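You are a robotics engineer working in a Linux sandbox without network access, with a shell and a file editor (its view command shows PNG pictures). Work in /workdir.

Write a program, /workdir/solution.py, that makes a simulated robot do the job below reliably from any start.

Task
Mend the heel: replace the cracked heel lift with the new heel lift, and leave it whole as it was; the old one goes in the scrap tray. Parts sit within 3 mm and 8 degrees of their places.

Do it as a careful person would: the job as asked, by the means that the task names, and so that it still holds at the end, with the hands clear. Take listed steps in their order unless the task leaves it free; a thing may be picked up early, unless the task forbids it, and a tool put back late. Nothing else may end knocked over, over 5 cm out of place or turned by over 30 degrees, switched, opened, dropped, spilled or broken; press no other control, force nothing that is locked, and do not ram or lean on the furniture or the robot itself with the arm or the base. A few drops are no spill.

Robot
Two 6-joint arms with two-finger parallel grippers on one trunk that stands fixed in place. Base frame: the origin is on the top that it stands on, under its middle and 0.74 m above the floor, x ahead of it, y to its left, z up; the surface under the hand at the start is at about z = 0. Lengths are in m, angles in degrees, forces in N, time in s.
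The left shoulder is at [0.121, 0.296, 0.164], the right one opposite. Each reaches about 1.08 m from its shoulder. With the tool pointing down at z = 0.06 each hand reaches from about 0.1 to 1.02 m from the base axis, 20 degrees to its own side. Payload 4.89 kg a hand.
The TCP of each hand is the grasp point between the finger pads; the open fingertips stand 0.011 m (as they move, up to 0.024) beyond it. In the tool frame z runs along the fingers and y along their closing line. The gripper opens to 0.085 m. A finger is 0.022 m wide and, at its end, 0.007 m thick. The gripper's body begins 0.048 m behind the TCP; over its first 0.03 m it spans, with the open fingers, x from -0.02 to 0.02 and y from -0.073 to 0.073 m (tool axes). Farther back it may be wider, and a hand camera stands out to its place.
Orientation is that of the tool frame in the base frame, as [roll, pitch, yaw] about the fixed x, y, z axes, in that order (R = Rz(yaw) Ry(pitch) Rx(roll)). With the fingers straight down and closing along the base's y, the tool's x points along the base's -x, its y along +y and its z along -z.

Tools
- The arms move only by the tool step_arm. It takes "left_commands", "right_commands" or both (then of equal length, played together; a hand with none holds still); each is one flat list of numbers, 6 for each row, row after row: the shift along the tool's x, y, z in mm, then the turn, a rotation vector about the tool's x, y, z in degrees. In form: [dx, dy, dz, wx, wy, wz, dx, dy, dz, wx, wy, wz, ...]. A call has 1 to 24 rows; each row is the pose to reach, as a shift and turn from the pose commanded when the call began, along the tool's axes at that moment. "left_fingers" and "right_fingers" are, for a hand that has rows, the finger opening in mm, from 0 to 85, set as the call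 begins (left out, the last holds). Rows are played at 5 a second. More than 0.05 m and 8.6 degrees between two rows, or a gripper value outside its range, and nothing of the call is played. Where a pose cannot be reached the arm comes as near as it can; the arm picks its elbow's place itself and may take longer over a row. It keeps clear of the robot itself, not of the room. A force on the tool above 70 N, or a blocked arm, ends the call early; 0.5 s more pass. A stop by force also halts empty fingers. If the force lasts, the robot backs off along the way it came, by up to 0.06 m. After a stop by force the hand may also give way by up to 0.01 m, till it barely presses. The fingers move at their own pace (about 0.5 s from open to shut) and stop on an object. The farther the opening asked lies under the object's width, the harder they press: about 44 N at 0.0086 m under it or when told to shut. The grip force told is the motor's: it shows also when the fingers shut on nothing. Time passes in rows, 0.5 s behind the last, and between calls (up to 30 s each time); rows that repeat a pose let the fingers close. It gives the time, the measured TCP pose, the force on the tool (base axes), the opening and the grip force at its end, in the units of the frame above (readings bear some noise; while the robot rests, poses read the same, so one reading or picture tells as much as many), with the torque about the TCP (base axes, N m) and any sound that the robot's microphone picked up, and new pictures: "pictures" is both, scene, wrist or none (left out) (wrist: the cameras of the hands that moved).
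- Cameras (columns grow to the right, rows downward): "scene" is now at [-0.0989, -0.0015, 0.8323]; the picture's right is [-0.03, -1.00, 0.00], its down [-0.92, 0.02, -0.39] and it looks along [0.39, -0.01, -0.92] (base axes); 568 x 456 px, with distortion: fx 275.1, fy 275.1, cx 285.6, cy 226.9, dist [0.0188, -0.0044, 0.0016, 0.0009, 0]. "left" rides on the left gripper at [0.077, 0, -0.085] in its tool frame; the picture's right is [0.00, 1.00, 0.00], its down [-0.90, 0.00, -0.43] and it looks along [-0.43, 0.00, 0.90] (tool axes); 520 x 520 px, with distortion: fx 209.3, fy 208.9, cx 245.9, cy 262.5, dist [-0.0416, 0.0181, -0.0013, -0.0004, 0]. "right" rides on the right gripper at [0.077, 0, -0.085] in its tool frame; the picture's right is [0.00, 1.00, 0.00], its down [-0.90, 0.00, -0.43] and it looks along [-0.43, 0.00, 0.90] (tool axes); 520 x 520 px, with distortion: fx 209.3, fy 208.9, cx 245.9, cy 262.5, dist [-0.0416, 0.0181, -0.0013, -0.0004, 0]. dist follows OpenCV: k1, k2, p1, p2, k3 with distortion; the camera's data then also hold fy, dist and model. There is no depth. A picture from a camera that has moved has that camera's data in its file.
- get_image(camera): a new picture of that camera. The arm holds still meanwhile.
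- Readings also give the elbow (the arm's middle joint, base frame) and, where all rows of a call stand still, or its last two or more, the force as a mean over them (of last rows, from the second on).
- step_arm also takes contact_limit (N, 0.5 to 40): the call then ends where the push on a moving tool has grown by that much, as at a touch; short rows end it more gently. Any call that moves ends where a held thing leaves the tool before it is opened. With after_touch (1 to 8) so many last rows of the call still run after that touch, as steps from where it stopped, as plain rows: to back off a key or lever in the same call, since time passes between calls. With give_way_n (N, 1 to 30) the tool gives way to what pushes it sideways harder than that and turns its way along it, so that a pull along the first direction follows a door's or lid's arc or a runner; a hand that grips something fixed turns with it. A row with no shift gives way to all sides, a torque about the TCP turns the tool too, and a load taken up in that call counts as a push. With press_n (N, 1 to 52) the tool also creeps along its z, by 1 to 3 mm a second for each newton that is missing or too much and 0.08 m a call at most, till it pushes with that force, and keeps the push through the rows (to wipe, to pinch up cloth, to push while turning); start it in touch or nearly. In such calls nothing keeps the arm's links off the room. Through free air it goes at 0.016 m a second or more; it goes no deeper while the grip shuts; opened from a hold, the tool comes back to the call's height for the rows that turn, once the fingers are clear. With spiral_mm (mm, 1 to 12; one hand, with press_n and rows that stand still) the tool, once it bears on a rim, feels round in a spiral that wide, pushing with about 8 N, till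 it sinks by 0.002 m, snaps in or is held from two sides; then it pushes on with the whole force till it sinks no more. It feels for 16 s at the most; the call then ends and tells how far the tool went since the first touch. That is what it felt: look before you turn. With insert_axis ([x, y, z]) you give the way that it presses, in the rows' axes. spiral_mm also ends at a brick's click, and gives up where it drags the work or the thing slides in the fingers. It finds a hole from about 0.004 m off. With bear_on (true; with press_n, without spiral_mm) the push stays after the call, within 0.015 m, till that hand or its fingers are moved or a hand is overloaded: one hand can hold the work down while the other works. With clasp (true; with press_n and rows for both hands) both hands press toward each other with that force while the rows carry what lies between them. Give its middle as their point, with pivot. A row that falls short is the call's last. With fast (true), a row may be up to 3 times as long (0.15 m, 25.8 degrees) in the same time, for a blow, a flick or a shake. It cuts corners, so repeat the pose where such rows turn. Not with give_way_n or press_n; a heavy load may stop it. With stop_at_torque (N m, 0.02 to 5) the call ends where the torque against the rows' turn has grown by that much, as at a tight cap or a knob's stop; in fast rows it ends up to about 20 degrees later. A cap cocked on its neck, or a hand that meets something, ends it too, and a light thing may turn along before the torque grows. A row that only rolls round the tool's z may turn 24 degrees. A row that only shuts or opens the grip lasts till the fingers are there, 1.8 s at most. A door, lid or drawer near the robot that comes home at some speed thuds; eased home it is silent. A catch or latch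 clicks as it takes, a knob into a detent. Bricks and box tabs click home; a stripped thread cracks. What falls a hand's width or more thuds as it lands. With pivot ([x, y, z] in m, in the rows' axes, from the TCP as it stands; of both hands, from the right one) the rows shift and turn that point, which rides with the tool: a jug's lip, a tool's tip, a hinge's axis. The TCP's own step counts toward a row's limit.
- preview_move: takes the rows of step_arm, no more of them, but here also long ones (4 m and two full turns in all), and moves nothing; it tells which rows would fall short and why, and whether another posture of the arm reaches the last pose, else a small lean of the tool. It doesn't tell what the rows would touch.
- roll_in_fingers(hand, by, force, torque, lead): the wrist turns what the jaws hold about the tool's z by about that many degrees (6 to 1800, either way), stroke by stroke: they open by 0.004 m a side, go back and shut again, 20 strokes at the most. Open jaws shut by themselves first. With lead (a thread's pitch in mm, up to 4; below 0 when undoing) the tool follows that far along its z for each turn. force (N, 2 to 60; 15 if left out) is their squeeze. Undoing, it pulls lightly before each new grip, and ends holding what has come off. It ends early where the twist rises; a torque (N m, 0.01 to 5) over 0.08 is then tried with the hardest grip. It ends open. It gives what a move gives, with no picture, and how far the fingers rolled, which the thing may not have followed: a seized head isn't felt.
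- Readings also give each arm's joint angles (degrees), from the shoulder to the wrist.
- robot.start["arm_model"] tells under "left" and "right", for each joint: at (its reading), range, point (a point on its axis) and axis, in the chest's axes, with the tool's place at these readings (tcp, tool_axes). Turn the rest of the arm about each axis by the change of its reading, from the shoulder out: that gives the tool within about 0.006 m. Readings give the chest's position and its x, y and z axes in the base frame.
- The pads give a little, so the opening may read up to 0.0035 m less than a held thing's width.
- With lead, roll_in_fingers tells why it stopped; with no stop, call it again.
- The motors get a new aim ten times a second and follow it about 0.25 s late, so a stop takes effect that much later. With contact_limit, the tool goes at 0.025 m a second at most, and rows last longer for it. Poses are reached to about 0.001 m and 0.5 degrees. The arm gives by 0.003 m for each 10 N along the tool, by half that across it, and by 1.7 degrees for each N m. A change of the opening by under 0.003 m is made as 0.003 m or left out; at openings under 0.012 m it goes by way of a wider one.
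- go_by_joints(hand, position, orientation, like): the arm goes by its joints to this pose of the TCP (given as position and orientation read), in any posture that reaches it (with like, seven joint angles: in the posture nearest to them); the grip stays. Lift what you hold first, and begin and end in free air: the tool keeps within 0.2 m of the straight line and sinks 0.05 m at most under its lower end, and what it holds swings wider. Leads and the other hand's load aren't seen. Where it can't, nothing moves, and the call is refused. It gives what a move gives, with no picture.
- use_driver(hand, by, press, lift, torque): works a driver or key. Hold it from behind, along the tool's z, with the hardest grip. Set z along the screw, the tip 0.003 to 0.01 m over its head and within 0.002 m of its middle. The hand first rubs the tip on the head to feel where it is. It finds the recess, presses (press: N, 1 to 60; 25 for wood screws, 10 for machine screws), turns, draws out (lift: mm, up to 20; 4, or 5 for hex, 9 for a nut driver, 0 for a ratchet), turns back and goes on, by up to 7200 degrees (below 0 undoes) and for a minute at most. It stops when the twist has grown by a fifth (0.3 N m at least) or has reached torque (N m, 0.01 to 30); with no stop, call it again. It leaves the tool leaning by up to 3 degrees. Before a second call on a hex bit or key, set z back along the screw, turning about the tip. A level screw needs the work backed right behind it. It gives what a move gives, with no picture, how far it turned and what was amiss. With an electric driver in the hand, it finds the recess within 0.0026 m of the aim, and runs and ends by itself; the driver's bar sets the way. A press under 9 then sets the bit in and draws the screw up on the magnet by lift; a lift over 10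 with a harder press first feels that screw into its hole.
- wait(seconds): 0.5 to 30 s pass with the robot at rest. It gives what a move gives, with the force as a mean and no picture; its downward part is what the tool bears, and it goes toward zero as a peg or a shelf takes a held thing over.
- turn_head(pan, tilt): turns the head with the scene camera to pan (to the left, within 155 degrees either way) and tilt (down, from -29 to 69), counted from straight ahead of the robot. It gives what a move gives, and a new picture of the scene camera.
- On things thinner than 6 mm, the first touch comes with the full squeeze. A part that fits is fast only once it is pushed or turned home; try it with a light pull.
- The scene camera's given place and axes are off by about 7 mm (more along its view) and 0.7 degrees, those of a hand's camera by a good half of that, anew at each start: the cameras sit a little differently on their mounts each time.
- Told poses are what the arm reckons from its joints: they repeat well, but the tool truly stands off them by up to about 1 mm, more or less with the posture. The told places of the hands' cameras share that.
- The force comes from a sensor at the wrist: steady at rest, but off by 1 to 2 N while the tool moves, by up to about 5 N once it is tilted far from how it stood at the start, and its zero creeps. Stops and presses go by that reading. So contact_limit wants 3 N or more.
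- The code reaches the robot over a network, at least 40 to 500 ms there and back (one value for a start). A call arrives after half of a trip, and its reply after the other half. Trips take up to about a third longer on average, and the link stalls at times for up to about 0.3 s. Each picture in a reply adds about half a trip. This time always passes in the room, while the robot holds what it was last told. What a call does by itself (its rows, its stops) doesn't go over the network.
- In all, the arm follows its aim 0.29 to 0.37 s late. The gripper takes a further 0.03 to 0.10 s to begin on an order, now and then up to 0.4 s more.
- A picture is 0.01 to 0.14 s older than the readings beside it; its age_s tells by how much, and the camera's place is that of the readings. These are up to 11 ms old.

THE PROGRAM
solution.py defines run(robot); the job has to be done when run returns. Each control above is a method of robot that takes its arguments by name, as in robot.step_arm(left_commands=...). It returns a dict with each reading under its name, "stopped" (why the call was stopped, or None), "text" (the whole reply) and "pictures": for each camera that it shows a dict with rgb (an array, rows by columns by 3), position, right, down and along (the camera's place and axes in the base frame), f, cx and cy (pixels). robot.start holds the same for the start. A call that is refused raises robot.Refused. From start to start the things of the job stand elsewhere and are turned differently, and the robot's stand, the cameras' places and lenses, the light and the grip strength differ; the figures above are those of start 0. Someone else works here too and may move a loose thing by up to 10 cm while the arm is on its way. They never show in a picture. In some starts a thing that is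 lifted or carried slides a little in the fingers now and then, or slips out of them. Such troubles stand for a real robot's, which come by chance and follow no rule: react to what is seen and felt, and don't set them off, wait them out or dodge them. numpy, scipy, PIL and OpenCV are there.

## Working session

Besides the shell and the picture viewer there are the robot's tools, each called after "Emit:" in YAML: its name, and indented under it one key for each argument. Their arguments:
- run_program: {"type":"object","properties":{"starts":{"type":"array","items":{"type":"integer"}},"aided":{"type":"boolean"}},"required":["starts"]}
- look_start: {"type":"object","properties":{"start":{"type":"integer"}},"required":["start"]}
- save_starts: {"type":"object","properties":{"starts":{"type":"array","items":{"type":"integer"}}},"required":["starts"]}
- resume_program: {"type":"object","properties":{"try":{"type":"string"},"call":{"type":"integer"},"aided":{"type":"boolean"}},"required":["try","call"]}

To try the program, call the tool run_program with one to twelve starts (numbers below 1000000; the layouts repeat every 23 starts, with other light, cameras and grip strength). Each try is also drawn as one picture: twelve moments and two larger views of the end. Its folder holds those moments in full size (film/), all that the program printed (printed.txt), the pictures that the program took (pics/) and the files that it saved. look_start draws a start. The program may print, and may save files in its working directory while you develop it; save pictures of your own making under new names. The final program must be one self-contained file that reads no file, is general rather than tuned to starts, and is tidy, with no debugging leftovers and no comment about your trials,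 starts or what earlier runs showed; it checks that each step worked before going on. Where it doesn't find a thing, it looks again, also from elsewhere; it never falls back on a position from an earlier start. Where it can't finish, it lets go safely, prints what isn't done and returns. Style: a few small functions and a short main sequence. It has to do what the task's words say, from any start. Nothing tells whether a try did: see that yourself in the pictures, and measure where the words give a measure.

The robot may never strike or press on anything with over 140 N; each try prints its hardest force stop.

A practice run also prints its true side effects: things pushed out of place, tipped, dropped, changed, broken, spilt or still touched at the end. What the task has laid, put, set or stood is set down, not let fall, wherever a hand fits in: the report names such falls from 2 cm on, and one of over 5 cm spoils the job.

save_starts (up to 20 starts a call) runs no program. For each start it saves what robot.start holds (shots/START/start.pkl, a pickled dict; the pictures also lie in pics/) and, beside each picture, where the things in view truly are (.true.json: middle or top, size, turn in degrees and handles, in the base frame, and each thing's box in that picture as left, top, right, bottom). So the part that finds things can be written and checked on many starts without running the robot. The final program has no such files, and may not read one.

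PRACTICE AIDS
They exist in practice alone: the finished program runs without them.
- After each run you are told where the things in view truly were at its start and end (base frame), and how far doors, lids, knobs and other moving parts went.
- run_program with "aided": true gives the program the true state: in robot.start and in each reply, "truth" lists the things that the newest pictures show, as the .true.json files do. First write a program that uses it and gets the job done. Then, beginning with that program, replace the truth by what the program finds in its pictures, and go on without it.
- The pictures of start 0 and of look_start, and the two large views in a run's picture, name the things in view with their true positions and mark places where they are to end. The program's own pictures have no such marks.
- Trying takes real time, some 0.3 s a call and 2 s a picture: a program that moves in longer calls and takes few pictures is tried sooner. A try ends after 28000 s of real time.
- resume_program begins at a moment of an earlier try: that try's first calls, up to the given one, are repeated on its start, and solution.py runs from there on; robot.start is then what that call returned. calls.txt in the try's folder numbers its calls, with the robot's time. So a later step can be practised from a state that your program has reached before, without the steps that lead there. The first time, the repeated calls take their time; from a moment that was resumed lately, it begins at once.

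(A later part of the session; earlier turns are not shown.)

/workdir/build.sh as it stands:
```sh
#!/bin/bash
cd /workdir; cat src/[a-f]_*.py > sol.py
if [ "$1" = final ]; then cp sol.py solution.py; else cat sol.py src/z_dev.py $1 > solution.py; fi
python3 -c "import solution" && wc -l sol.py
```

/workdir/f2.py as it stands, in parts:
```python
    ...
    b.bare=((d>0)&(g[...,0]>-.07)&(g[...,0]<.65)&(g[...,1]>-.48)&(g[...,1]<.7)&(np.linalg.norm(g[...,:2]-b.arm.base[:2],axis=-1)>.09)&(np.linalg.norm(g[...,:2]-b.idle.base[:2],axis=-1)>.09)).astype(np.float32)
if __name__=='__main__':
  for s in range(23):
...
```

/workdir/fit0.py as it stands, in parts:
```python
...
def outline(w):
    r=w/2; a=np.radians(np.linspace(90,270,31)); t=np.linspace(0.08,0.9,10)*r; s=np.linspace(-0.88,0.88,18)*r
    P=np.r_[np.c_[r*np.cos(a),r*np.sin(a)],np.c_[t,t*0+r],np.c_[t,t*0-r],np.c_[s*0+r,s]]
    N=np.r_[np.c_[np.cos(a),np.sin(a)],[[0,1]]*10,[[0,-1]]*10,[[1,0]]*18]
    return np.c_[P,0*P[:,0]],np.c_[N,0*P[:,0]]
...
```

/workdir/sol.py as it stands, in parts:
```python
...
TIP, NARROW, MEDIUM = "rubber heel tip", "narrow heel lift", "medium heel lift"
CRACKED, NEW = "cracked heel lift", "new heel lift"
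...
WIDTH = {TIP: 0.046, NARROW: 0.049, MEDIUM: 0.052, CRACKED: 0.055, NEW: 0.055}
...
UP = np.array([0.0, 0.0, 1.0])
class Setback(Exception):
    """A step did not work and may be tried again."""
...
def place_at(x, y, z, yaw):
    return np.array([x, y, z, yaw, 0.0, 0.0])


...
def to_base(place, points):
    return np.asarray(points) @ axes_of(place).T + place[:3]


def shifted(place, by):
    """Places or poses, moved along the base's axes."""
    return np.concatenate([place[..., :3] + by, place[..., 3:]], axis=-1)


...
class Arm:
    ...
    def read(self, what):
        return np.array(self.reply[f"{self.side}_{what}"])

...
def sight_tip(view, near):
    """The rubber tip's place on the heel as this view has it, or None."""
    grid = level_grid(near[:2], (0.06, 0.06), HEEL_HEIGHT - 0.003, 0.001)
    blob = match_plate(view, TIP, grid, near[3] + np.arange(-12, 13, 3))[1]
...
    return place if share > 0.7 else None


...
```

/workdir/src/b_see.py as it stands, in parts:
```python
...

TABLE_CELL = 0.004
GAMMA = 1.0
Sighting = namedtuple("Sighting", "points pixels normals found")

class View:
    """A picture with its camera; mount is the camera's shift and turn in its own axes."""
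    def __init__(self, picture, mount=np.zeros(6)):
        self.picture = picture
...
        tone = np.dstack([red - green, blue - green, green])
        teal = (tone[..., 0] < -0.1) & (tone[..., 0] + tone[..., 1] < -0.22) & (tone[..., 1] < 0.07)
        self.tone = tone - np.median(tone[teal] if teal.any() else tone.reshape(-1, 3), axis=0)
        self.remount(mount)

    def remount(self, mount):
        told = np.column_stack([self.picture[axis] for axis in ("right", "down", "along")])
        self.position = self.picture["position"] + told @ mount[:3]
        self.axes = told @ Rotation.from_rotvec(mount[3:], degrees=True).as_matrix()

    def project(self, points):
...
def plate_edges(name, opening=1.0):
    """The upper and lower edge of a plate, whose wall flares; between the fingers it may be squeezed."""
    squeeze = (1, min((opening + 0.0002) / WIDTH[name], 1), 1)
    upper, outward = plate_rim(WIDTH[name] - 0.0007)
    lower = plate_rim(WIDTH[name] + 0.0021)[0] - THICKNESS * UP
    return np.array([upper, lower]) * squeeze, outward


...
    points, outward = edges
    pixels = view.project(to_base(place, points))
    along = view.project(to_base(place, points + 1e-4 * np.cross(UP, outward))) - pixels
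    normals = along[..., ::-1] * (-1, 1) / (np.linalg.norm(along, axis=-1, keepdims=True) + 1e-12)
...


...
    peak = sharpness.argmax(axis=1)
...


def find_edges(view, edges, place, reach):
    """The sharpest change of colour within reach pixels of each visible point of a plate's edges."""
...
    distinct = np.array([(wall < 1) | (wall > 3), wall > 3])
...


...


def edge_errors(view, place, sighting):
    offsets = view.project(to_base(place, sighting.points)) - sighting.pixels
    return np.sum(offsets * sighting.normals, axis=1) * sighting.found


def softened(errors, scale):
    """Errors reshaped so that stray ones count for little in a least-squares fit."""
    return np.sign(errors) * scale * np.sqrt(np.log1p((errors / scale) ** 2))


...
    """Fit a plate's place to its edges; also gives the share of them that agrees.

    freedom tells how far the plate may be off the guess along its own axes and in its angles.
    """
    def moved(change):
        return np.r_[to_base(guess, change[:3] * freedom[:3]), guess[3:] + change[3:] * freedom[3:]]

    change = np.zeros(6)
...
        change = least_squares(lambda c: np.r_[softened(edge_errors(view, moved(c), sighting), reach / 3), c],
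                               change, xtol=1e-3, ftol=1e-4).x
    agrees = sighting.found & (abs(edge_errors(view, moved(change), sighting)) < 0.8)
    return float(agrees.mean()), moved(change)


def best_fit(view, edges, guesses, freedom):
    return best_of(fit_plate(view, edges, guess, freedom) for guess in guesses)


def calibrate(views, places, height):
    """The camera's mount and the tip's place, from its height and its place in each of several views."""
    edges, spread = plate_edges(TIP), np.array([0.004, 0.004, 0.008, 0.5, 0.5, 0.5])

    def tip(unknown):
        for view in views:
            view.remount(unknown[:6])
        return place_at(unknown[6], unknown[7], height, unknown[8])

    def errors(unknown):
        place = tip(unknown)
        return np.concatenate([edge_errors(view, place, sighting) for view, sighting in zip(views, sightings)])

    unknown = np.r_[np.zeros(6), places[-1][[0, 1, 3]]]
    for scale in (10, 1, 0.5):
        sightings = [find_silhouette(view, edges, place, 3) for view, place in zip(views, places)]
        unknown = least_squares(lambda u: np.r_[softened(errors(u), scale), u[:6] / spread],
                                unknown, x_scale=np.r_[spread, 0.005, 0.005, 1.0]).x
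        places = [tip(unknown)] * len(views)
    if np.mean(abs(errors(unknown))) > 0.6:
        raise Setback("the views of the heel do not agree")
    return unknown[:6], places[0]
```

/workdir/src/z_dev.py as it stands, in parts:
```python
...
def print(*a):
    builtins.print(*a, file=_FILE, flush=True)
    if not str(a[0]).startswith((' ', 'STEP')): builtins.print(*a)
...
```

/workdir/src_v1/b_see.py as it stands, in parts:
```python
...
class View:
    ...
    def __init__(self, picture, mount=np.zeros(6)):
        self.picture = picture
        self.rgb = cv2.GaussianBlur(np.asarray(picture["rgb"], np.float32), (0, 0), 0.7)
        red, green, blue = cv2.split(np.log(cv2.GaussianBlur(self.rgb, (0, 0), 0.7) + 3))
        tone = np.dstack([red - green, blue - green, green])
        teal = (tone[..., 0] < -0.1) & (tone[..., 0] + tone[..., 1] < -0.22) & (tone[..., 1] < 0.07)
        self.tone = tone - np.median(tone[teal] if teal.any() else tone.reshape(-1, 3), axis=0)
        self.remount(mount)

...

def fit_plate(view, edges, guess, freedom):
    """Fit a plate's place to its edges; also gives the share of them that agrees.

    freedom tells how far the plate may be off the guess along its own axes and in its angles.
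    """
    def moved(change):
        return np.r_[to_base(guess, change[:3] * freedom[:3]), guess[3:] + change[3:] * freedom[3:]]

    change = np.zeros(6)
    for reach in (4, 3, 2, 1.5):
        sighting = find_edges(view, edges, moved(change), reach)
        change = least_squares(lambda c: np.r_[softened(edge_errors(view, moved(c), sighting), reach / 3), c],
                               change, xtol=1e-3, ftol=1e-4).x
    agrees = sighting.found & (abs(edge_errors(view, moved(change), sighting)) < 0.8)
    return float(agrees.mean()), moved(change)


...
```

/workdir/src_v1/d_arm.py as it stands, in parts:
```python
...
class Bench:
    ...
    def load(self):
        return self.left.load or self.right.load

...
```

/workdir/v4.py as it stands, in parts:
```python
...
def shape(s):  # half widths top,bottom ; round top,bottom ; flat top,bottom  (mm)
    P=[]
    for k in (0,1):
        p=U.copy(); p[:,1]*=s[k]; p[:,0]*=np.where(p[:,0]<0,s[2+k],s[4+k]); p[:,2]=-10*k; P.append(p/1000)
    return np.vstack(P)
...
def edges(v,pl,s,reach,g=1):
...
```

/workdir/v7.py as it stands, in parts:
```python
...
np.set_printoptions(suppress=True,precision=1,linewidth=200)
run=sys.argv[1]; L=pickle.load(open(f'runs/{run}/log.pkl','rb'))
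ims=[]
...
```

View /workdir/v1.png

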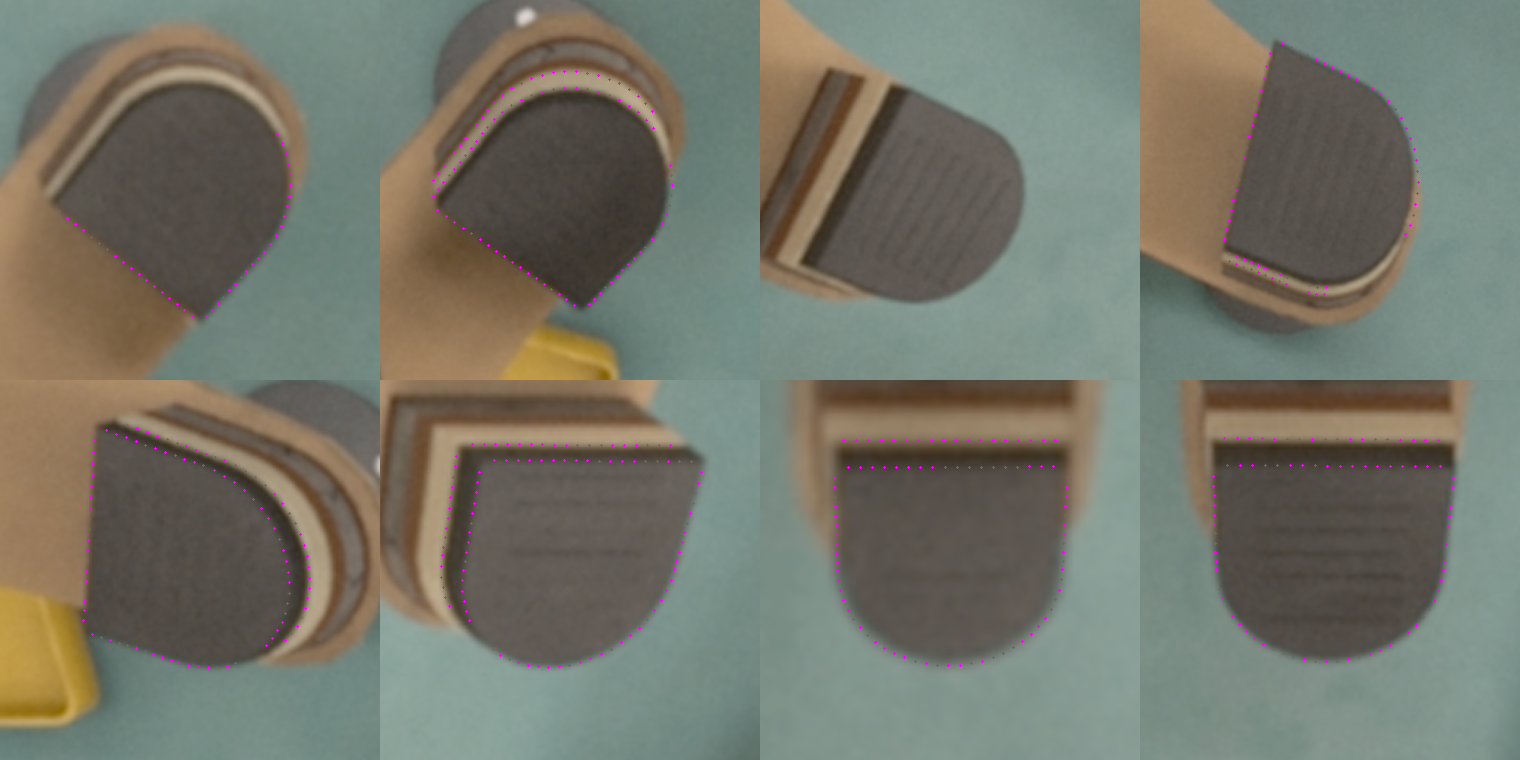

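```bash
cd /workdir; python3 - <<'EOF'
p='src/b_see.py'; s=open(p).read()
i=s.index("def find_edges"); j=s.index("def edge_errors")
s=s[:i]+'''def cross_sections(view, edges, place, reach):
    """Short lines of pixels that cross a plate's edges outward, their colours, and how wide its wall looks."""
    points, outward = edges
    pixels = view.project(to_base(place, points))
    along = view.project(to_base(place, points + 1e-4 * np.cross(UP, outward))) - pixels
    normals = along[..., ::-1] * (-1, 1) / (np.linalg.norm(along, axis=-1, keepdims=True) + 1e-12)
    lines = pixels[:, :, None] + np.arange(-reach - 2, reach + 2.01, 0.125)[:, None] * normals[:, :, None]
    colours = [cv2.remap(view.rgb, edge, None, cv2.INTER_CUBIC, borderMode=cv2.BORDER_REPLICATE)
               for edge in lines.astype(np.float32)]
    return lines, np.array(colours), np.sum((pixels[1] - pixels[0]) * normals[0], axis=-1)


def sharpest_steps(points, lines, profiles):
    sharpness = np.linalg.norm(ndimage.gaussian_filter1d(profiles, 4, axis=1, order=1)[:, 16:-16], axis=2)
    peak = sharpness.argmax(axis=1)
    found = (peak > 0) & (peak < sharpness.shape[1] - 1) & (sharpness.max(axis=1) > 0.05)
    return Sighting(points, lines[np.arange(len(peak)), 16 + peak], lines[:, 8] - lines[:, 0], found)


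def find_edges(view, edges, place, reach):
    """The sharpest change of colour within reach pixels of each visible point of a plate's edges."""
    lines, colours, wall = cross_sections(view, edges, place, reach)
    distinct = np.array([(wall < 1) | (wall > 3), wall > 3])
    vivid = colours - 0.6 * colours.mean(axis=-1, keepdims=True)
    return sharpest_steps(edges[0][distinct], lines[distinct], vivid[distinct])


def find_silhouette(view, edges, place, reach):
    """Where a dark plate first gives way to something lighter, within reach pixels of its outline."""
    lines, colours, wall = cross_sections(view, edges, place, reach)
    outermost = np.array([wall < 0, wall >= 0])
    lightest_yet = np.maximum.accumulate(colours[..., 1:2], axis=2)
    return sharpest_steps(edges[0][outermost], lines[outermost], lightest_yet[outermost])


'''+s[j:]
s=s.replace("def fit_plate(view, edges, guess, freedom):","def fit_plate(view, edges, guess, freedom, find=find_edges, reaches=(4, 3, 2, 1.5)):")
s=s.replace('''    for reach in (4, 3, 2, 1.5):
        sighting = find_edges(view, edges, moved(change), reach)''','''    for reach in reaches:
        sighting = find(view, edges, moved(change), reach)''')
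s=s.replace("fit_plate(view, edges, guess, np.array(freedom))","fit_plate(view, edges, guess, freedom)")
s=s.replace("sightings = [find_edges(view, edges, place, 2)","sightings = [find_silhouette(view, edges, place, 3)")
s=s.replace('''        self.rgb = cv2.GaussianBlur(np.asarray(picture["rgb"], np.float32), (0, 0), 0.7)
        red, green, blue = cv2.split(np.log(cv2.GaussianBlur(self.rgb, (0, 0), 0.7) + 3))''','''        rgb = np.asarray(picture["rgb"], np.float32)
        self.rgb = cv2.GaussianBlur(128 * (rgb / 128) ** GAMMA, (0, 0), 0.7)
        red, green, blue = cv2.split(np.log(cv2.GaussianBlur(rgb, (0, 0), 1.0) + 3))''')
s=s.replace("TABLE_CELL = 0.004\n","TABLE_CELL = 0.004\nGAMMA = 1.0\n")
open(p,'w').write(s)
p='src/e_find.py'; s=open(p).read()
s=s.replace('''    guesses = [shifted(blob, rise * UP) for rise in (0, 0.003, 0.006)]
    share, place = best_fit(view, plate_edges(TIP), guesses, (0.01, 0.01, 0.01, 10, 0, 0))
''','''    share, place = fit_plate(view, plate_edges(TIP), shifted(blob, 0.003 * UP), (0.01, 0.01, 0.01, 10, 0, 0),
                             find_silhouette, reaches=(10, 6, 4, 3))
''')
open(p,'w').write(s)
EOF
./build.sh
cat > cal2.py <<'EOF'
import pickle, numpy as np, sys, glob
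import sol
from sol import *
np.set_printoptions(suppress=True,precision=1,linewidth=200,floatmode='fixed')
def mm(p): return np.r_[p[:3]*1000,p[3:]]
OP={NEW:.0548,MEDIUM:.0517,NARROW:.0487,TIP:.0445,CRACKED:.0548}
def calib(L):
    vs,ps=[],[]
    for l in L[5:13]:
        t=l['truth'].get(TIP)
        if not t or t['centre'][2]<.16: continue
        g=place_at(*t['centre'][:2],.175,t['yaw']); v=View(l['pic']); p=sight_tip(v,g)
        if p is not None: vs.append(v); ps.append(p)
    M,h=calibrate(vs,ps,.1753)
    e=np.concatenate([edge_errors(v,h,find_silhouette(v,plate_edges(TIP),h,3)) for v in vs])
    return M,h,g,len(vs),e
if __name__=='__main__':
  for gam in map(float,sys.argv[1].split(',')):
    sol.GAMMA=gam; print('GAMMA',gam); R={}
    for run in sys.argv[2:]:
        L=pickle.load(open(f'{run}/log.pkl','rb'))
        try: M,h,g,n,e=calib(L)
        except Setback: print(run,'FAIL'); continue
        print(run[5:],n,mm(M),mm(h-g)[:4],'err %.2f bias %.2f'%(np.mean(abs(e)),np.median(e)))
        for l in L:
            nme=l['load']
            if not nme or nme==CRACKED or nme not in l['truth']: continue
            t=l['truth'][nme]
            if t['centre'][2]<.17 or t['tilt']>1: continue
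            q=place_at(*t['centre'][:2],t['centre'][2]+.005,t['yaw']); v=View(l['pic'],M)
            s,p=best_fit(v,plate_edges(nme,OP[nme]),[np.r_[to_base(q,(a,0,0)),q[3:]] for a in (0,-.003,.003)],(0.01, 0.002, 0.003, 2, 5, 0))
            R.setdefault(nme,[]).append(np.r_[mm(p-q-(h-g))[:5],s*10])
    for k,r in R.items(): print(k[:3],len(r),np.mean(r,0),np.std(r,0))
EOF
export OMP_NUM_THREADS=1 OPENBLAS_NUM_THREADS=1; python3 cal2.py 1.0,1.6 runs/013_start* runs/010_start{2,7} runs/008_start17 > o1 & python3 cal2.py 2.2 runs/013_start* runs/010_start{2,7} runs/008_start17 > o2; wait; cat o1 o2
```

```text
1153 sol.py
GAMMA 1.0
runs/013_start0 FAIL
013_start1 7 [ -1.4   0.8 -10.2   0.1   0.0  -0.4] [ 0.2 -1.0  0.3  0.1] err 0.57 bias 0.37
runs/013_start3 FAIL
runs/013_start6 FAIL
010_start2 6 [-0.2  0.9 -4.3 -1.1  0.4 -0.1] [0.4 0.1 0.3 0.2] err 0.33 bias 0.12
010_start7 6 [ 2.1 -3.8 -7.5 -0.6 -0.0 -0.1] [0.0 0.6 0.3 0.3] err 0.31 bias 0.12
008_start17 6 [-1.0 -6.3 -3.9 -0.3  0.7 -0.2] [ 0.2 -0.2  0.3  0.3] err 0.32 bias 0.12
new 5 [0.4 0.0 0.0 0.2 1.1 9.2] [0.3 1.0 1.8 0.2 0.4 0.2]
med 5 [ 0.7  0.3 -0.4  0.0  0.8  9.4] [0.2 1.1 1.7 0.3 0.4 0.3]
nar 8 [ 0.5 -0.2  0.3  0.0  1.3  9.6] [0.2 1.5 1.7 0.3 0.5 0.2]
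rub 9 [ 0.2  1.0 -0.7  0.2  0.3  9.2] [0.4 1.5 1.5 0.3 1.4 0.6]
GAMMA 1.6
runs/013_start0 FAIL
013_start1 7 [ -1.5   0.6 -10.2   0.0   0.0  -0.3] [ 0.2 -0.9  0.3  0.0] err 0.55 bias 0.37
runs/013_start3 FAIL
runs/013_start6 FAIL
010_start2 6 [-0.1  1.3 -3.3 -0.9  0.4 -0.2] [0.4 0.1 0.3 0.1] err 0.30 bias 0.12
010_start7 6 [ 2.2 -3.5 -7.0 -0.5 -0.1 -0.1] [0.1 0.6 0.3 0.2] err 0.29 bias 0.12
008_start17 5 [-0.3 -5.8 -3.1 -0.1  0.4 -0.2] [ 0.3 -0.2  0.3  0.2] err 0.30 bias 0.12
new 5 [ 0.4  0.4 -0.5  0.2  1.2  9.2] [0.3 0.8 1.5 0.2 0.4 0.2]
med 5 [ 0.6  0.6 -1.0 -0.0  1.3  9.1] [0.2 0.8 1.3 0.3 0.4 0.1]
nar 8 [ 0.4  0.3 -0.4  0.1  1.3  9.6] [0.2 1.2 1.4 0.3 0.5 0.1]
rub 9 [ 0.2  1.0 -0.8  0.2  0.2  9.0] [0.4 1.3 1.3 0.3 1.3 0.6]
GAMMA 2.2
runs/013_start0 FAIL
013_start1 7 [ -1.5   0.5 -10.1   0.0   0.1  -0.3] [ 0.2 -0.9  0.3  0.0] err 0.52 bias 0.37
runs/013_start3 FAIL
runs/013_start6 FAIL
010_start2 6 [-0.1  1.6 -2.6 -0.9  0.3 -0.2] [0.4 0.1 0.3 0.1] err 0.28 bias 0.12
010_start7 6 [ 2.4 -3.4 -6.5 -0.4 -0.2 -0.1] [0.1 0.6 0.3 0.2] err 0.28 bias 0.12
008_start17 5 [-0.4 -5.6 -2.7 -0.1  0.4 -0.2] [ 0.3 -0.2  0.3  0.1] err 0.29 bias 0.00
new 5 [ 0.4  0.6 -1.0  0.1  1.4  9.3] [0.3 0.7 1.3 0.2 0.5 0.2]
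med 5 [ 0.7  0.8 -1.4  0.0  1.5  9.0] [0.3 0.6 1.1 0.3 0.4 0.1]
nar 8 [ 0.4  0.7 -1.1  0.1  1.4  9.6] [0.2 1.0 1.1 0.4 0.5 0.1]
rub 9 [ 0.3  1.0 -0.9  0.2  0.2  8.7] [0.4 1.1 1.1 0.3 1.2 0.8]
```

```bash
cd /workdir; cat > cal3.py <<'EOF'
from cal2 import *
np.set_printoptions(precision=2)
E=plate_edges(TIP)
for run in sys.argv[1:]:
    L=pickle.load(open(f'{run}/log.pkl','rb')); S=[]
    for l in L[5:13]:
        t=l['truth'].get(TIP)
        if not t or t['centre'][2]<.16: continue
        g=place_at(*t['centre'][:2],.175,t['yaw']); v=View(l['pic']); p=sight_tip(v,g)
        if p is not None: S.append((v,find_silhouette(v,E,p,3),dict(v.picture)))
    print(run,len(S),{k:S[0][2][k] for k in ('f','fy','cx','cy','dist','age_s')})
    for name,mask in (('none',[0]*6),('f',[1,0,0,0,0,0]),('f c',[1,1,1,0,0,0]),('f c k',[1,1,1,1,0,0]),('all',[1,1,1,1,1,1])):
        def err(x,split=False):
            out=[]; y=x[9:]*mask
            for v,s,p0 in S:
                v.picture.update(f=p0['f']*(1+y[0]/100),fy=p0['fy']*(1+(y[0]+y[4])/100),cx=p0['cx']+y[1],cy=p0['cy']+y[2],dist=np.add(p0['dist'],[y[3]/100,0,0,0,0])); v.remount(np.r_[x[:3]/1000,x[3:6]])
                out.append(edge_errors(v,g+[x[6]/1000,x[7]/1000,0,x[8],0,0],s)+y[5])
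            return out if split else np.r_[np.concatenate(out),.02*x]
        r=least_squares(err,np.zeros(15),loss='soft_l1',f_scale=.5); print('%6s'%name,r.x,'%.2f'%np.mean(abs(r.fun)))
        if name in ('none','all'):
            err(r.x); print('       ',' '.join(str(mm(fit_plate(v,E,g,(.01,.01,.01,10,0,0),find_silhouette,(6,3,3))[1]-g)[:3].round(1).tolist()) for v,_,_ in S))
EOF
python3 cal3.py runs/013_start*
```

```text
runs/013_start0 8 {'f': 209.3, 'fy': 208.9, 'cx': 245.9, 'cy': 262.5, 'dist': array([-0.04,  0.02, -0.00, -0.00,  0.00]), 'age_s': 0.037}
  none [-4.00 -4.56 -3.09 -0.20 -0.12  0.50  0.33 -0.45 -0.16  0.00  0.00  0.00  0.00  0.00  0.00] 0.91
        [1.5, -1.1, -4.8] [1.7, -1.4, -3.6] [-0.7, 3.0, -4.0] [-0.9, -0.7, -3.5] [1.9, -3.7, -4.6] [-2.3, 0.7, -4.0] [0.4, 5.6, -9.3] [0.6, 1.8, -3.1]
     f [-4.13 -4.80 -4.30 -0.29 -0.07  0.49  0.30 -0.47 -0.13  0.90  0.00  0.00  0.00  0.00  0.00] 0.91
   f c [-4.14 -4.87 -5.30 -0.51 -0.08  0.50  0.31 -0.47 -0.14  1.47 -0.06  0.73  0.00  0.00  0.00] 0.91
 f c k [-4.00 -4.53 -6.03  0.30  0.04  0.55  0.42 -0.34 -0.39  1.13  0.61 -1.90  2.32  0.00  0.00] 0.87
   all [-4.17 -3.55 -4.02 -0.48 -0.18  0.49  0.80 -0.41 -0.14  2.19 -0.49  2.58 -0.40 -0.50 -1.24] 0.24
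        [2.1, -1.7, -7.6] [2.3, -2.0, -5.5] [-0.0, 2.9, -5.5] [-0.4, -0.6, -4.4] [2.3, -3.1, -6.0] [-2.1, 1.4, -5.9] [0.2, 6.6, -13.9] [0.6, 2.6, -5.0]
runs/013_start1 7 {'f': 209.3, 'fy': 208.9, 'cx': 245.9, 'cy': 262.5, 'dist': array([-0.04,  0.02, -0.00, -0.00,  0.00]), 'age_s': 0.042}
  none [-1.59  0.38 -9.93  0.01  0.06 -0.35  0.18 -1.04  0.03  0.00  0.00  0.00  0.00  0.00  0.00] 0.55
        [0.8, -1.5, -3.1] [1.0, -1.9, -2.1] [-0.4, 1.1, -3.0] [-0.7, -1.5, -2.3] [-1.5, -0.4, -2.6] [0.7, 1.3, -4.0] [0.6, 0.4, -2.0]
     f [-1.49  0.46 -9.13  0.04  0.03 -0.34  0.19 -1.01  0.02 -0.58  0.00  0.00  0.00  0.00  0.00] 0.54
   f c [ -1.74   0.26 -12.46  -0.94  -0.46  -0.28   0.24  -0.99  -0.21   0.72  -2.14   3.48   0.00   0.00   0.00] 0.52
 f c k [-1.79  0.24 -9.68 -3.09 -1.55 -0.33  0.19 -1.01 -0.09 -1.21 -6.19 11.29 -3.41  0.00  0.00] 0.51
   all [ -1.86   0.50 -11.48  -0.54  -0.06  -0.34   0.51  -1.13   0.04   1.94  -0.93   2.49  -0.50  -0.11  -0.77] 0.21
        [1.4, -2.0, -5.6] [1.3, -2.2, -3.4] [0.0, 1.1, -4.3] [-0.2, -1.3, -3.1] [-1.4, 0.1, -4.0] [0.4, 2.3, -7.4] [0.5, 0.8, -3.4]
runs/013_start3 8 {'f': 209.3, 'fy': 208.9, 'cx': 245.9, 'cy': 262.5, 'dist': array([-0.04,  0.02, -0.00, -0.00,  0.00]), 'age_s': 0.044}
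  none [ -3.59  -3.14 -13.15  -0.28   0.16   0.17  -0.25   0.16  -0.41   0.00   0.00   0.00   0.00   0.00   0.00] 0.83
        [0.9, -0.3, -4.9] [1.0, -0.7, -3.4] [-1.2, 3.6, -4.3] [-1.4, -0.2, -3.3] [1.0, -2.8, -4.6] [-3.2, 1.5, -4.4] [-0.1, 5.3, -8.0] [-0.0, 2.7, -3.5]
     f [ -3.63  -3.21 -13.60  -0.31   0.17   0.17  -0.25   0.16  -0.40   0.31   0.00   0.00   0.00   0.00   0.00] 0.82
   f c [ -3.67  -3.32 -15.14  -0.64   0.16   0.18  -0.25   0.16  -0.41   1.14  -0.08   1.12   0.00   0.00   0.00] 0.82
 f c k [ -3.52  -3.12 -15.92  -0.06   0.20   0.21  -0.18   0.25  -0.57   1.06   0.28  -0.81   1.77   0.00   0.00] 0.80
   all [ -3.50  -2.28 -14.33  -0.52   0.01   0.09   0.20   0.16  -0.15   2.16  -0.53   2.19  -0.33  -0.23  -1.17] 0.21
        [1.5, -1.0, -7.7] [1.5, -1.2, -5.3] [-0.6, 3.6, -6.1] [-0.7, -0.1, -4.3] [1.6, -2.4, -5.8] [-3.2, 2.2, -6.7] [-0.2, 6.4, -12.6] [-0.1, 3.5, -5.6]
runs/013_start6 8 {'f': 209.3, 'fy': 208.9, 'cx': 245.9, 'cy': 262.5, 'dist': array([-0.04,  0.02, -0.00, -0.00,  0.00]), 'age_s': 0.076}
  none [ 2.38 -2.82  4.47 -0.54 -0.03 -0.28 -0.10 -0.32 -0.05  0.00  0.00  0.00  0.00  0.00  0.00] 0.80
        [0.6, -1.1, -4.3] [1.1, -1.3, -2.3] [-0.8, 2.4, -3.6] [-1.2, -1.1, -2.9] [-1.9, 0.7, -2.8] [0.9, 5.2, -8.4] [0.6, 1.3, -2.3] [0.5, -1.1, -4.2]
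     f [ 2.71 -2.54  7.14 -0.42 -0.14 -0.20 -0.06 -0.11 -0.20 -2.16  0.00  0.00  0.00  0.00  0.00] 0.77
   f c [ 2.30 -2.90  5.60 -1.11 -0.74 -0.16  0.07 -0.09 -0.43 -1.76 -2.90  2.08  0.00  0.00  0.00] 0.72
 f c k [ 2.31 -2.56  9.87 -3.04 -1.86 -0.23  0.02 -0.06 -0.33 -4.50 -6.90  9.29 -3.59  0.00  0.00] 0.71
   all [ 2.02 -2.22  3.58 -1.36 -0.22 -0.27  0.37 -0.44 -0.04  2.14 -1.31  4.26 -1.02 -0.28 -1.17] 0.24
        [1.3, -1.7, -7.5] [1.6, -1.9, -4.2] [-0.2, 2.4, -5.3] [-0.5, -0.8, -3.9] [-1.8, 1.4, -4.7] [0.4, 6.3, -12.8] [0.6, 2.0, -4.1] [1.3, -1.7, -7.3]
```

```bash
cd /workdir; cat > cal3.py <<'EOF'
from cal2 import *
np.set_printoptions(precision=2)
E=plate_edges(TIP)
for gam in map(float,sys.argv[1].split(',')):
  sol.GAMMA=gam; print('GAMMA',gam)
  for run in sys.argv[2:]:
    L=pickle.load(open(f'{run}/log.pkl','rb')); S=[]
    for l in L[5:13]:
        t=l['truth'].get(TIP)
        if not t or t['centre'][2]<.16: continue
        g=place_at(*t['centre'][:2],.175,t['yaw']); v=View(l['pic']); p=sight_tip(v,g)
        if p is not None: S.append((v,find_silhouette(v,E,p,3),dict(v.picture)))
    for name,mask in (('px',[0,1,0,0]),('size',[0,0,1,1]),('both',[0,1,1,1]),('all',[1,1,1,1])):
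        def err(x,split=False):
            out=[]; y=x[9:]*mask
            for v,s,p0 in S:
                v.picture.update(f=p0['f']*(1+y[0]/100),fy=p0['fy']*(1+y[0]/100)); v.remount(np.r_[x[:3]/1000,x[3:6]])
                P=s.points.copy(); P[:,:2]*=1+np.where(P[:,2:]<-.001,y[3],y[2])/46
                out.append(edge_errors(v,g+[x[6]/1000,x[7]/1000,0,x[8],0,0],s._replace(points=P))+y[1])
            return out if split else np.r_[np.concatenate(out),.02*x]
        r=least_squares(err,np.zeros(13),loss='soft_l1',f_scale=.5); print(run[-6:],'%5s'%name,r.x,'%.2f'%np.mean(abs(r.fun)))
EOF
python3 cal3.py 1,2.2 runs/013_start{0,1,3}
```

```text
GAMMA 1.0
start0    px [-3.93 -3.64 -0.93  0.21 -0.14  0.50  0.84 -0.37 -0.18  0.00 -1.26  0.00  0.00] 0.28
start0  size [-3.89 -3.96 -0.86  0.07 -0.15  0.51  0.84 -0.35 -0.17 -0.00 -0.00 -1.86 -1.87] 0.25
start0  both [-3.89 -3.88 -0.82  0.11 -0.15  0.51  0.85 -0.36 -0.17 -0.00 -0.41 -1.33 -1.26] 0.23
start0   all [-3.90 -3.89 -1.27  0.10 -0.14  0.50  0.85 -0.36 -0.16  0.30 -0.48 -1.18 -1.18] 0.23
start1    px [-1.57  0.55 -8.43  0.14  0.08 -0.33  0.49 -1.08  0.03  0.00 -0.75  0.00  0.00] 0.25
start1  size [-1.65  0.30 -8.22  0.06  0.10 -0.31  0.52 -1.07  0.02 -0.00  0.00 -1.30 -1.18] 0.20
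start1  both [-1.65  0.31 -8.21  0.06  0.10 -0.31  0.52 -1.07  0.02  0.00 -0.07 -1.19 -1.06] 0.20
start1   all [-1.67  0.32 -8.63  0.06  0.11 -0.32  0.52 -1.08  0.03  0.28 -0.13 -1.07 -1.00] 0.20
start3    px [ -3.16  -2.27 -10.99   0.08   0.03   0.09   0.21   0.21  -0.19   0.00  -1.18   0.00   0.00] 0.24
start3  size [ -3.21  -2.50 -11.05  -0.05   0.05   0.10   0.21   0.25  -0.17   0.00  -0.00  -1.69  -1.86] 0.23
start3  both [ -3.19  -2.46 -11.02  -0.01   0.04   0.10   0.22   0.24  -0.18   0.00  -0.44  -1.09  -1.18] 0.21
start3   all [ -3.23  -2.46 -12.38  -0.03   0.07   0.08   0.22   0.24  -0.16   0.85  -0.67  -0.59  -0.88] 0.21
GAMMA 2.2
start0    px [-4.01 -3.43 -0.89  0.27 -0.12  0.52  0.88 -0.35 -0.16  0.00 -0.99  0.00  0.00] 0.26
start0  size [-3.97 -3.65 -0.84  0.17 -0.13  0.52  0.89 -0.33 -0.15 -0.00 -0.00 -1.46 -1.50] 0.22
start0  both [-3.97 -3.62 -0.83  0.19 -0.13  0.52  0.89 -0.33 -0.15  0.00 -0.21 -1.19 -1.20] 0.22
start0   all [-3.98 -3.64 -1.32  0.17 -0.13  0.52  0.89 -0.33 -0.14  0.32 -0.27 -1.04 -1.13] 0.22
start1    px [-1.54  0.73 -8.37  0.20  0.06 -0.34  0.52 -1.08  0.06  0.00 -0.72  0.00  0.00] 0.24
start1  size [-1.58  0.52 -8.23  0.12  0.08 -0.33  0.54 -1.06  0.06  0.00  0.00 -1.18 -1.16] 0.18
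start1  both [-1.58  0.52 -8.23  0.12  0.08 -0.33  0.54 -1.06  0.06 -0.00 -0.01 -1.17 -1.14] 0.19
start1   all [-1.61  0.53 -8.85  0.11  0.09 -0.34  0.54 -1.07  0.08  0.41 -0.09 -0.99 -1.05] 0.18
start3    px [ -3.26  -2.00 -10.95   0.16   0.05   0.11   0.25   0.23  -0.20  -0.00  -0.90   0.00   0.00] 0.26
start3  size [ -3.30  -2.17 -11.06   0.05   0.08   0.11   0.26   0.28  -0.18   0.00   0.00  -1.22  -1.46] 0.22
start3  both [ -3.29  -2.17 -11.06   0.05   0.07   0.11   0.26   0.27  -0.18  -0.00  -0.07  -1.13  -1.35] 0.22
start3   all [ -3.33  -2.18 -12.05   0.04   0.09   0.10   0.26   0.27  -0.16   0.61  -0.21  -0.81  -1.19] 0.22
```

```bash
cd /workdir; python3 - <<'EOF'
p='src/b_see.py'; s=open(p).read()
s=s.replace("GAMMA = 1.0","GAMMA = 2.2").replace("WIDTH[name] - 0.0007","WIDTH[name] - 0.0019").replace("WIDTH[name] + 0.0021","WIDTH[name] + 0.0009")
open(p,'w').write(s)
EOF
./build.sh
cat > cal4.py <<'EOF'
from cal2 import *
np.set_printoptions(precision=2)
D={}
for run in sys.argv[1:]:
    L=pickle.load(open(f'{run}/log.pkl','rb')); M,h,g,n,e=calib(L)
    print(run[5:],n,mm(M),mm(h-g)[:4],'err %.2f'%np.mean(abs(e)))
    for l in L[11:]:
        if l['side']!='left': continue
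        for nme,t in l['truth'].items():
            if nme not in WIDTH or t['tilt']>0: continue
            z=t['centre'][2]; held=nme==l['load']
            if not (z<.007 or held): continue
            q=place_at(*t['centre'][:2],z+.0053,t['yaw']); v=View(l['pic'],M)
            if np.linalg.norm(q[:3]-l['pose'][:3])>.08: continue
            E=plate_edges(nme,OP[nme] if held else 1)
            s,p=best_fit(v,E,[np.r_[to_base(q,(a,0,0)),q[3:]] for a in (0,-.002,.002)],(0.003, 0.003, 0.001, 2, 0, 0))
            if s>.6: p[2]=q[2]; D.setdefault((nme,held),[]).append((v,find_edges(v,E,fit_plate(v,E,p,(.003,.003,0,2,0,0))[1],3),p))
for (nme,held),S in sorted(D.items()):
    X=[]
    for v,s,p in S:
        def err(x):
            P=s.points.copy(); low=P[:,2]<-.001
            P[:,0]*=1+np.where(low,x[5],x[3])/1000/WIDTH[nme]; P[:,1]*=1+np.where(low,x[5],x[4])/1000/WIDTH[nme]
            return np.r_[edge_errors(v,p+[x[0]/1000,x[1]/1000,0,x[2],0,0],s._replace(points=P)),.05*x]
        r=least_squares(err,np.zeros(6),loss='cauchy',f_scale=.5); X.append(np.r_[r.x[3:],np.mean(abs(r.fun))])
    print(nme[:3],held,len(S),'upper x, upper y, lower',np.median(X,0),np.std(X,0))
EOF
python3 cal4.py runs/013_start* runs/010_start{2,7} runs/008_start17
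```

```text
1153 sol.py
013_start0 8 [-4.03 -3.61 -1.42  0.15 -0.12  0.53] [ 0.79 -0.37  0.30 -0.12] err 0.27
013_start1 7 [-1.63  0.63 -8.45  0.12  0.09 -0.32] [ 0.54 -1.06  0.30  0.05] err 0.19
013_start3 8 [ -3.31  -2.14 -11.39   0.04   0.07   0.12] [ 0.20  0.22  0.30 -0.16] err 0.24
013_start6 8 [ 2.26 -2.00  6.29 -0.23  0.03 -0.24] [ 0.36 -0.36  0.30 -0.02] err 0.28
010_start2 6 [-0.29  3.23  0.98 -0.38  0.44 -0.17] [0.57 0.23 0.30 0.20] err 0.22
010_start7 6 [ 2.50 -1.97 -2.76  0.00 -0.19 -0.06] [0.10 0.58 0.30 0.21] err 0.18
008_start17 5 [-0.70 -4.45  0.73  0.24  0.57 -0.17] [ 0.37 -0.16  0.30  0.11] err 0.20
cra False 5 upper x, upper y, lower [-0.29 -0.63 -0.01  0.20] [0.24 0.13 0.66 0.02]
cra True 9 upper x, upper y, lower [-0.56 -0.30  0.01  0.43] [0.93 0.46 0.58 0.14]
med False 6 upper x, upper y, lower [-0.34 -0.31  0.04  0.14] [0.25 0.20 0.52 0.05]
med True 3 upper x, upper y, lower [ 0.35 -0.83 -1.12  0.25] [0.14 0.17 0.20 0.02]
nar False 7 upper x, upper y, lower [-0.63 -0.26 -0.87  0.10] [0.16 0.12 0.35 0.02]
nar True 7 upper x, upper y, lower [ 0.09 -0.46 -1.13  0.21] [0.23 0.19 0.22 0.01]
new False 17 upper x, upper y, lower [-0.42 -0.54 -1.54  0.12] [0.38 0.28 0.82 0.04]
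new True 16 upper x, upper y, lower [-0.01 -0.86 -1.06  0.19] [0.31 0.20 0.35 0.02]
rub False 7 upper x, upper y, lower [-0.63  0.54  0.09  0.16] [0.16 0.19 0.36 0.04]
rub True 13 upper x, upper y, lower [-0.33 -0.95 -0.48  0.35] [0.30 0.80 0.50 0.09]
```

```bash
cd /workdir; python3 - <<'EOF'
p='src/b_see.py'; s=open(p).read()
s=s.replace("WIDTH[name] - 0.0019","WIDTH[name] - 0.0023").replace("WIDTH[name] + 0.0009","WIDTH[name] + 0.0002")
s=s.replace('''        self.rgb = cv2.GaussianBlur(128 * (rgb / 128) ** GAMMA, (0, 0), 0.7)''','''        self.light = cv2.GaussianBlur(128 * (rgb / 128) ** 2.2, (0, 0), 0.7)''').replace("GAMMA = 2.2\n","").replace("view.rgb","view.light")
i=s.index("def calibrate(")
s=s[:i]+'''def calibrate(views, places, height):
    """The camera's mount and the tip's place, from its height and its place in each of several views."""
    spread = np.array([0.004, 0.004, 0.008, 0.4, 0.4, 0.4, 0.01])  # of the mount and of the tip's size

    def tip(unknown):
        for view in views:
            view.remount(unknown[:6])
        return place_at(unknown[7], unknown[8], height, unknown[9])

    def errors(unknown):
        place, size = tip(unknown), (1 + unknown[6], 1 + unknown[6], 1)
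        return np.concatenate([edge_errors(view, place, sighting._replace(points=sighting.points * size))
                               for view, sighting in zip(views, sightings)])

    unknown = np.r_[0 * spread, places[-1][[0, 1, 3]]]
    for scale in (10, 1, 0.5):
        sightings = [find_silhouette(view, plate_edges(TIP), place, 3) for view, place in zip(views, places)]
        unknown = least_squares(lambda u: np.r_[softened(errors(u), scale), u[:7] / spread],
                                unknown, x_scale=np.r_[spread, 0.005, 0.005, 1.0]).x
        places = [tip(unknown)] * len(views)
    if np.mean(abs(errors(unknown))) > 0.5:
        raise Setback("the views of the heel do not agree")
    return unknown[:6], places[0]


'''
open(p,'w').write(s)
EOF
./build.sh; python3 cal2.py 2.2 runs/013_start* runs/010_start{2,7} runs/008_start17
```

```text
1153 sol.py
GAMMA 2.2
013_start0 8 [-4.0 -3.4 -1.2  0.2 -0.1  0.5] [ 0.9 -0.3  0.3 -0.1] err 0.27 bias -0.12
013_start1 7 [-1.6  0.7 -8.7  0.1  0.1 -0.3] [ 0.6 -1.0  0.3  0.0] err 0.42 bias -0.37
013_start3 8 [ -3.2  -2.0 -11.3   0.0   0.1   0.1] [ 0.2  0.3  0.3 -0.2] err 0.28 bias -0.25
013_start6 8 [ 2.3 -2.0  6.3 -0.2  0.0 -0.2] [ 0.4 -0.3  0.3 -0.1] err 0.37 bias -0.25
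010_start2 6 [-0.1  3.6  1.1 -0.3  0.4 -0.1] [0.6 0.3 0.3 0.2] err 0.34 bias -0.25
010_start7 6 [ 2.5 -1.6 -2.0  0.1 -0.2 -0.1] [0.1 0.6 0.3 0.3] err 0.24 bias -0.12
008_start17 6 [-0.9 -4.2  1.1  0.3  0.7 -0.1] [ 0.3 -0.2  0.3  0.1] err 0.27 bias -0.25
rub 15 [-0.1  0.0 -0.4  0.1  0.4  8.6] [0.4 1.0 1.3 0.3 1.0 0.8]
new 21 [ 0.1  0.1 -1.0  0.2  1.1  9.5] [0.3 0.3 0.2 0.3 0.3 0.2]
med 7 [ 0.4 -0.0 -0.8  0.1  1.4  8.9] [0.3 0.4 0.4 0.3 0.5 0.2]
nar 8 [ 0.2  0.0 -0.8  0.0  1.0  9.5] [0.2 0.5 0.5 0.3 0.3 0.1]
```

```bash
cd /workdir; n=$(grep -n -m1 "have not closed" runs/013_start6/log.txt | cut -d: -f1); tail -n +$((n-7)) runs/013_start6/log.txt | head -18 | cut -c1-170; echo; n=$(grep -n -m1 "missed the pins" runs/013_start0/log.txt | cut -d: -f1); tail -n +$((n-22)) runs/013_start0/log.txt | head -40 | sed "s/'new.*'rub/rub/" | cut -c1-170
```

```text
   #175 l t=326.2 [324.5 197.9 67.4 89.5 -0.3] F [-0.3, -0.6, -0.3] o 0.0624  
   #176 LOOK 34 {'new': (180, 210, 140, -91.0, 0), 'med': (180, 209, 150, -91.0, 0), 'nar': (180, 210, 160, -90.0, 0), 'rub': (326, 200, 5, -90.0, 0), 'cra': (238, -197, 
   sight_lying rubber heel tip -> (0.955, [325.9 199.8 10.0 -90.3 0.0 0.0]) 
   still_there rubber heel tip -> True 
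   #177 l t=329.2 [325.9 196.1 23.6 89.5 -0.2] F [-0.6, 0.9, 0.6] o 0.0624 {'contact_limit': 8} 
   #178 l t=331.0 [325.9 196.1 23.7 89.5 -0.2] F [-0.7, 1.1, 0.2] o 0.0325  
   #179 l t=332.6 [325.9 196.1 23.6 89.5 -0.2] F [-0.5, 0.8, 0.1] o 0.0624  
fasten the rubber heel tip: the fingers have not closed on the rubber heel tip
   #180 l t=335.2 [326.4 197.7 68.2 89.5 0.3] F [-0.3, 0.6, -0.4] o 0.0624 {'contact_limit': 25} 
   #181 l t=337.0 [324.8 199.1 239.8 89.6 -0.1] F [0.1, 0.5, -0.8] o 0.0624  
   #182 LOOK 35 {'new': (180, 210, 140, -91.0, 0), 'med': (180, 209, 150, -91.0, 0), 'nar': (180, 210, 160, -90.0, 0), 'rub': (334, 287, 5, -88.0, 0), 'cra': (238, -197, 
   sight_lying rubber heel tip -> (0.9506, [332.9 289.8 10.0 -88.4 0.0 0.0]) 
   choose_grip rubber heel tip (G(0,0)) -> G(0,0) 
   #183 l t=338.7 [324.6 199.1 239.8 89.5 -0.1] F [0.7, 0.5, -0.3] o 0.0624  
   #184 l t=340.7 [333.2 286.5 68.5 92.0 -0.1] F [-1.0, 0.8, 0.1] o 0.0624  
   #185 LOOK 36 {'new': (180, 210, 140, -91.0, 0), 'med': (180, 209, 150, -91.0, 0), 'nar': (180, 210, 160, -90.0, 0), 'rub': (334, 287, 5, -88.0, 0), 'cra': (238, -197, 
   sight_lying rubber heel tip -> (0.923, [334.2 287.0 10.0 -88.0 0.0 0.0]) 
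   still_there rubber heel tip -> True 

   #185 LOOK 33 {rub': (231, 210, 200, -90.0, 0), 'cra': (359, -88, 9, 40.0, 0), 'scr': (357, -89, 13, 87.0, 0)}
   sight_load [231.3 211.2 205.2 -90.4 0.0 0.0] -> [231.2 212.7 202.7 -89.8 0.4 0.0] 
   #186 l t=350.9 [230.0 205.6 210.4 89.4 0.1] F [0.6, 0.2, 0.2] o 0.0437 {'contact_limit': 8} ['IN [-2. -0. 19.] y1 t0']
   #187 LOOK 34 {rub': (230, 208, 191, -90.0, 0), 'cra': (359, -88, 9, 40.0, 0), 'scr': (357, -89, 13, 87.0, 0)}
   sight_load [230.0 210.0 194.1 -90.4 0.0 0.0] -> [230.0 210.1 194.4 -90.3 -0.1 0.0] 
   line_up rubber heel tip -> [230.5 205.7 210.1 89.2 0.0] 
   #188 l t=354.1 [230.0 205.5 194.9 89.3 0.0] F [0.9, 0.2, 0.6] o 0.0456 {'contact_limit': 6} ['IN [-2.  0. 19.] y1 t0', 'stopped in row 11 (left hand): TOUCH']
   #189 l t=356.4 [230.2 205.4 194.9 89.2 0.0] F [-1.5, 2.4, 13.5] o 0.0456 {'press_n': 14} ['IN [-3.  0. 19.] y1 t0']
   #190 l t=357.4 [230.2 205.7 195.7 89.3 0.0] F [0.7, 0.6, 0.1] o 0.0456  ['IN [-2.  0. 19.] y1 t0']
   #191 l t=358.7 [230.1 205.6 194.9 89.3 0.0] F [1.0, 0.4, 0.7] o 0.0456 {'contact_limit': 6} ['IN [-2.  0. 19.] y1 t0', 'stopped in row 3 (left hand): TOUCH']
   #192 l t=361.0 [230.3 205.5 194.9 89.2 0.1] F [-1.8, 2.1, 13.8] o 0.0456 {'press_n': 14} ['IN [-3.  0. 19.] y1 t0']
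   #193 l t=361.9 [230.2 205.4 195.7 89.3 0.0] F [0.8, 0.1, 0.2] o 0.0456  ['IN [-3.  0. 19.] y1 t0']
   #194 l t=363.3 [230.2 205.5 194.9 89.3 0.0] F [1.0, 0.1, 0.7] o 0.0456 {'contact_limit': 6} ['IN [-2.  0. 19.] y1 t0', 'stopped in row 3 (left hand): TOUCH']
   #195 l t=365.6 [230.4 205.4 194.9 89.2 0.1] F [-1.2, 1.3, 10.9] o 0.0456 {'press_n': 14} ['IN [-3.  0. 19.] y1 t0']
   #196 l t=366.5 [230.4 205.4 194.9 89.3 0.0] F [1.1, 0.0, 0.8] o 0.0456  ['IN [-3.  0. 19.] y1 t0']
   #197 l t=368.0 [230.4 205.4 194.8 89.3 0.0] F [0.9, 0.1, 0.5] o 0.0557  
   #198 l t=369.4 [230.2 207.6 219.7 89.3 0.1] F [0.6, -0.2, -0.2] o 0.0557  
   #199 l t=370.3 [230.4 210.5 225.3 89.3 0.1] F [0.3, 0.4, 0.3] o 0.0557  
   #200 l t=371.8 [230.4 210.6 225.3 89.4 0.1] F [0.1, 0.5, 0.1] o 0.0149  
   #201 l t=373.1 [230.5 209.5 212.5 89.4 0.1] F [0.9, 0.4, 0.2] o 0.0149 {'contact_limit': 8} 
   #202 l t=375.6 [230.8 209.4 206.0 89.9 0.1] F [0.4, 0.6, 1.1] o 0.0149 {'contact_limit': 4} ['stopped in row 9 (left hand): TOUCH']
   touch_top  -> 0.1815 
fasten the rubber heel tip: the rubber heel tip has missed the pins
   #203 l t=377.1 [230.6 210.4 225.4 89.4 0.1] F [0.2, 0.4, -0.3] o 0.0149 {'contact_limit': 25} 
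   #204 l t=378.1 [230.6 210.6 239.7 89.4 0.1] F [0.2, 0.0, -0.2] o 0.0149  
   #205 LOOK 35 {rub': (230, 208, 176, -90.0, 0), 'cra': (359, -88, 9, 40.0, 0), 'scr': (357, -89, 13, 87.0, 0)}
   sight_lying rubber heel tip -> (0.5334, [174.2 381.9 10.0 115.3 0.0 0.0]) 
   sight_on_pins rubber heel tip -> (0.854, [230.5 208.9 179.1 -90.6 0.0 0.0]) 
   choose_grip rubber heel tip (G(0,0)) -> G(0,0) 
   #206 l t=380.1 [230.7 210.4 240.6 89.4 -0.3] F [0.2, 0.6, -0.1] o 0.0624  
   #207 l t=381.0 [229.2 205.8 218.9 89.4 0.1] F [0.4, 0.2, 0.6] o 0.0624  
   #208 l t=383.0 [230.8 206.8 193.2 89.4 0.2] F [0.3, 0.3, 0.4] o 0.0624 {'contact_limit': 8} 
   #209 l t=384.7 [230.6 205.5 193.7 89.4 0.2] F [0.0, 0.0, 1.2] o 0.0456  
   #210 l t=387.2 [231.4 206.3 219.8 89.4 -0.3] F [0.5, 0.8, -0.2] o 0.0456  ['IN [-2.  0. 18.] y1 t1']
   #211 l t=388.2 [230.4 207.6 219.5 89.4 0.2] F [0.9, 0.5, -0.6] o 0.0456  ['IN [-1.  0. 17.] y1 t1']
   #212 LOOK 36 {rub': (230, 209, 202, -90.0, 1), 'cra': (359, -88, 9, 40.0, 0), 'scr': (357, -89, 13, 87.0, 0)}
   sight_load [230.4 210.6 205.7 -90.4 0.0 0.0] -> [230.6 211.1 205.4 -90.1 -0.2 0.0] 
   #213 l t=389.8 [230.4 206.3 208.2 88.9 0.1] F [0.1, 0.4, 0.3] o 0.0456 {'contact_limit': 8} ['IN [-2.  0. 17.] y0 t1']
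   #214 LOOK 37 {rub': (230, 208, 191, -91.0, 1), 'cra': (359, -88, 9, 40.0, 0), 'scr': (357, -89, 13, 87.0, 0)}
   sight_load [230.6 209.9 194.1 -90.4 0.0 0.0] -> [230.5 209.5 193.9 -90.7 -0.1 0.0] 
```

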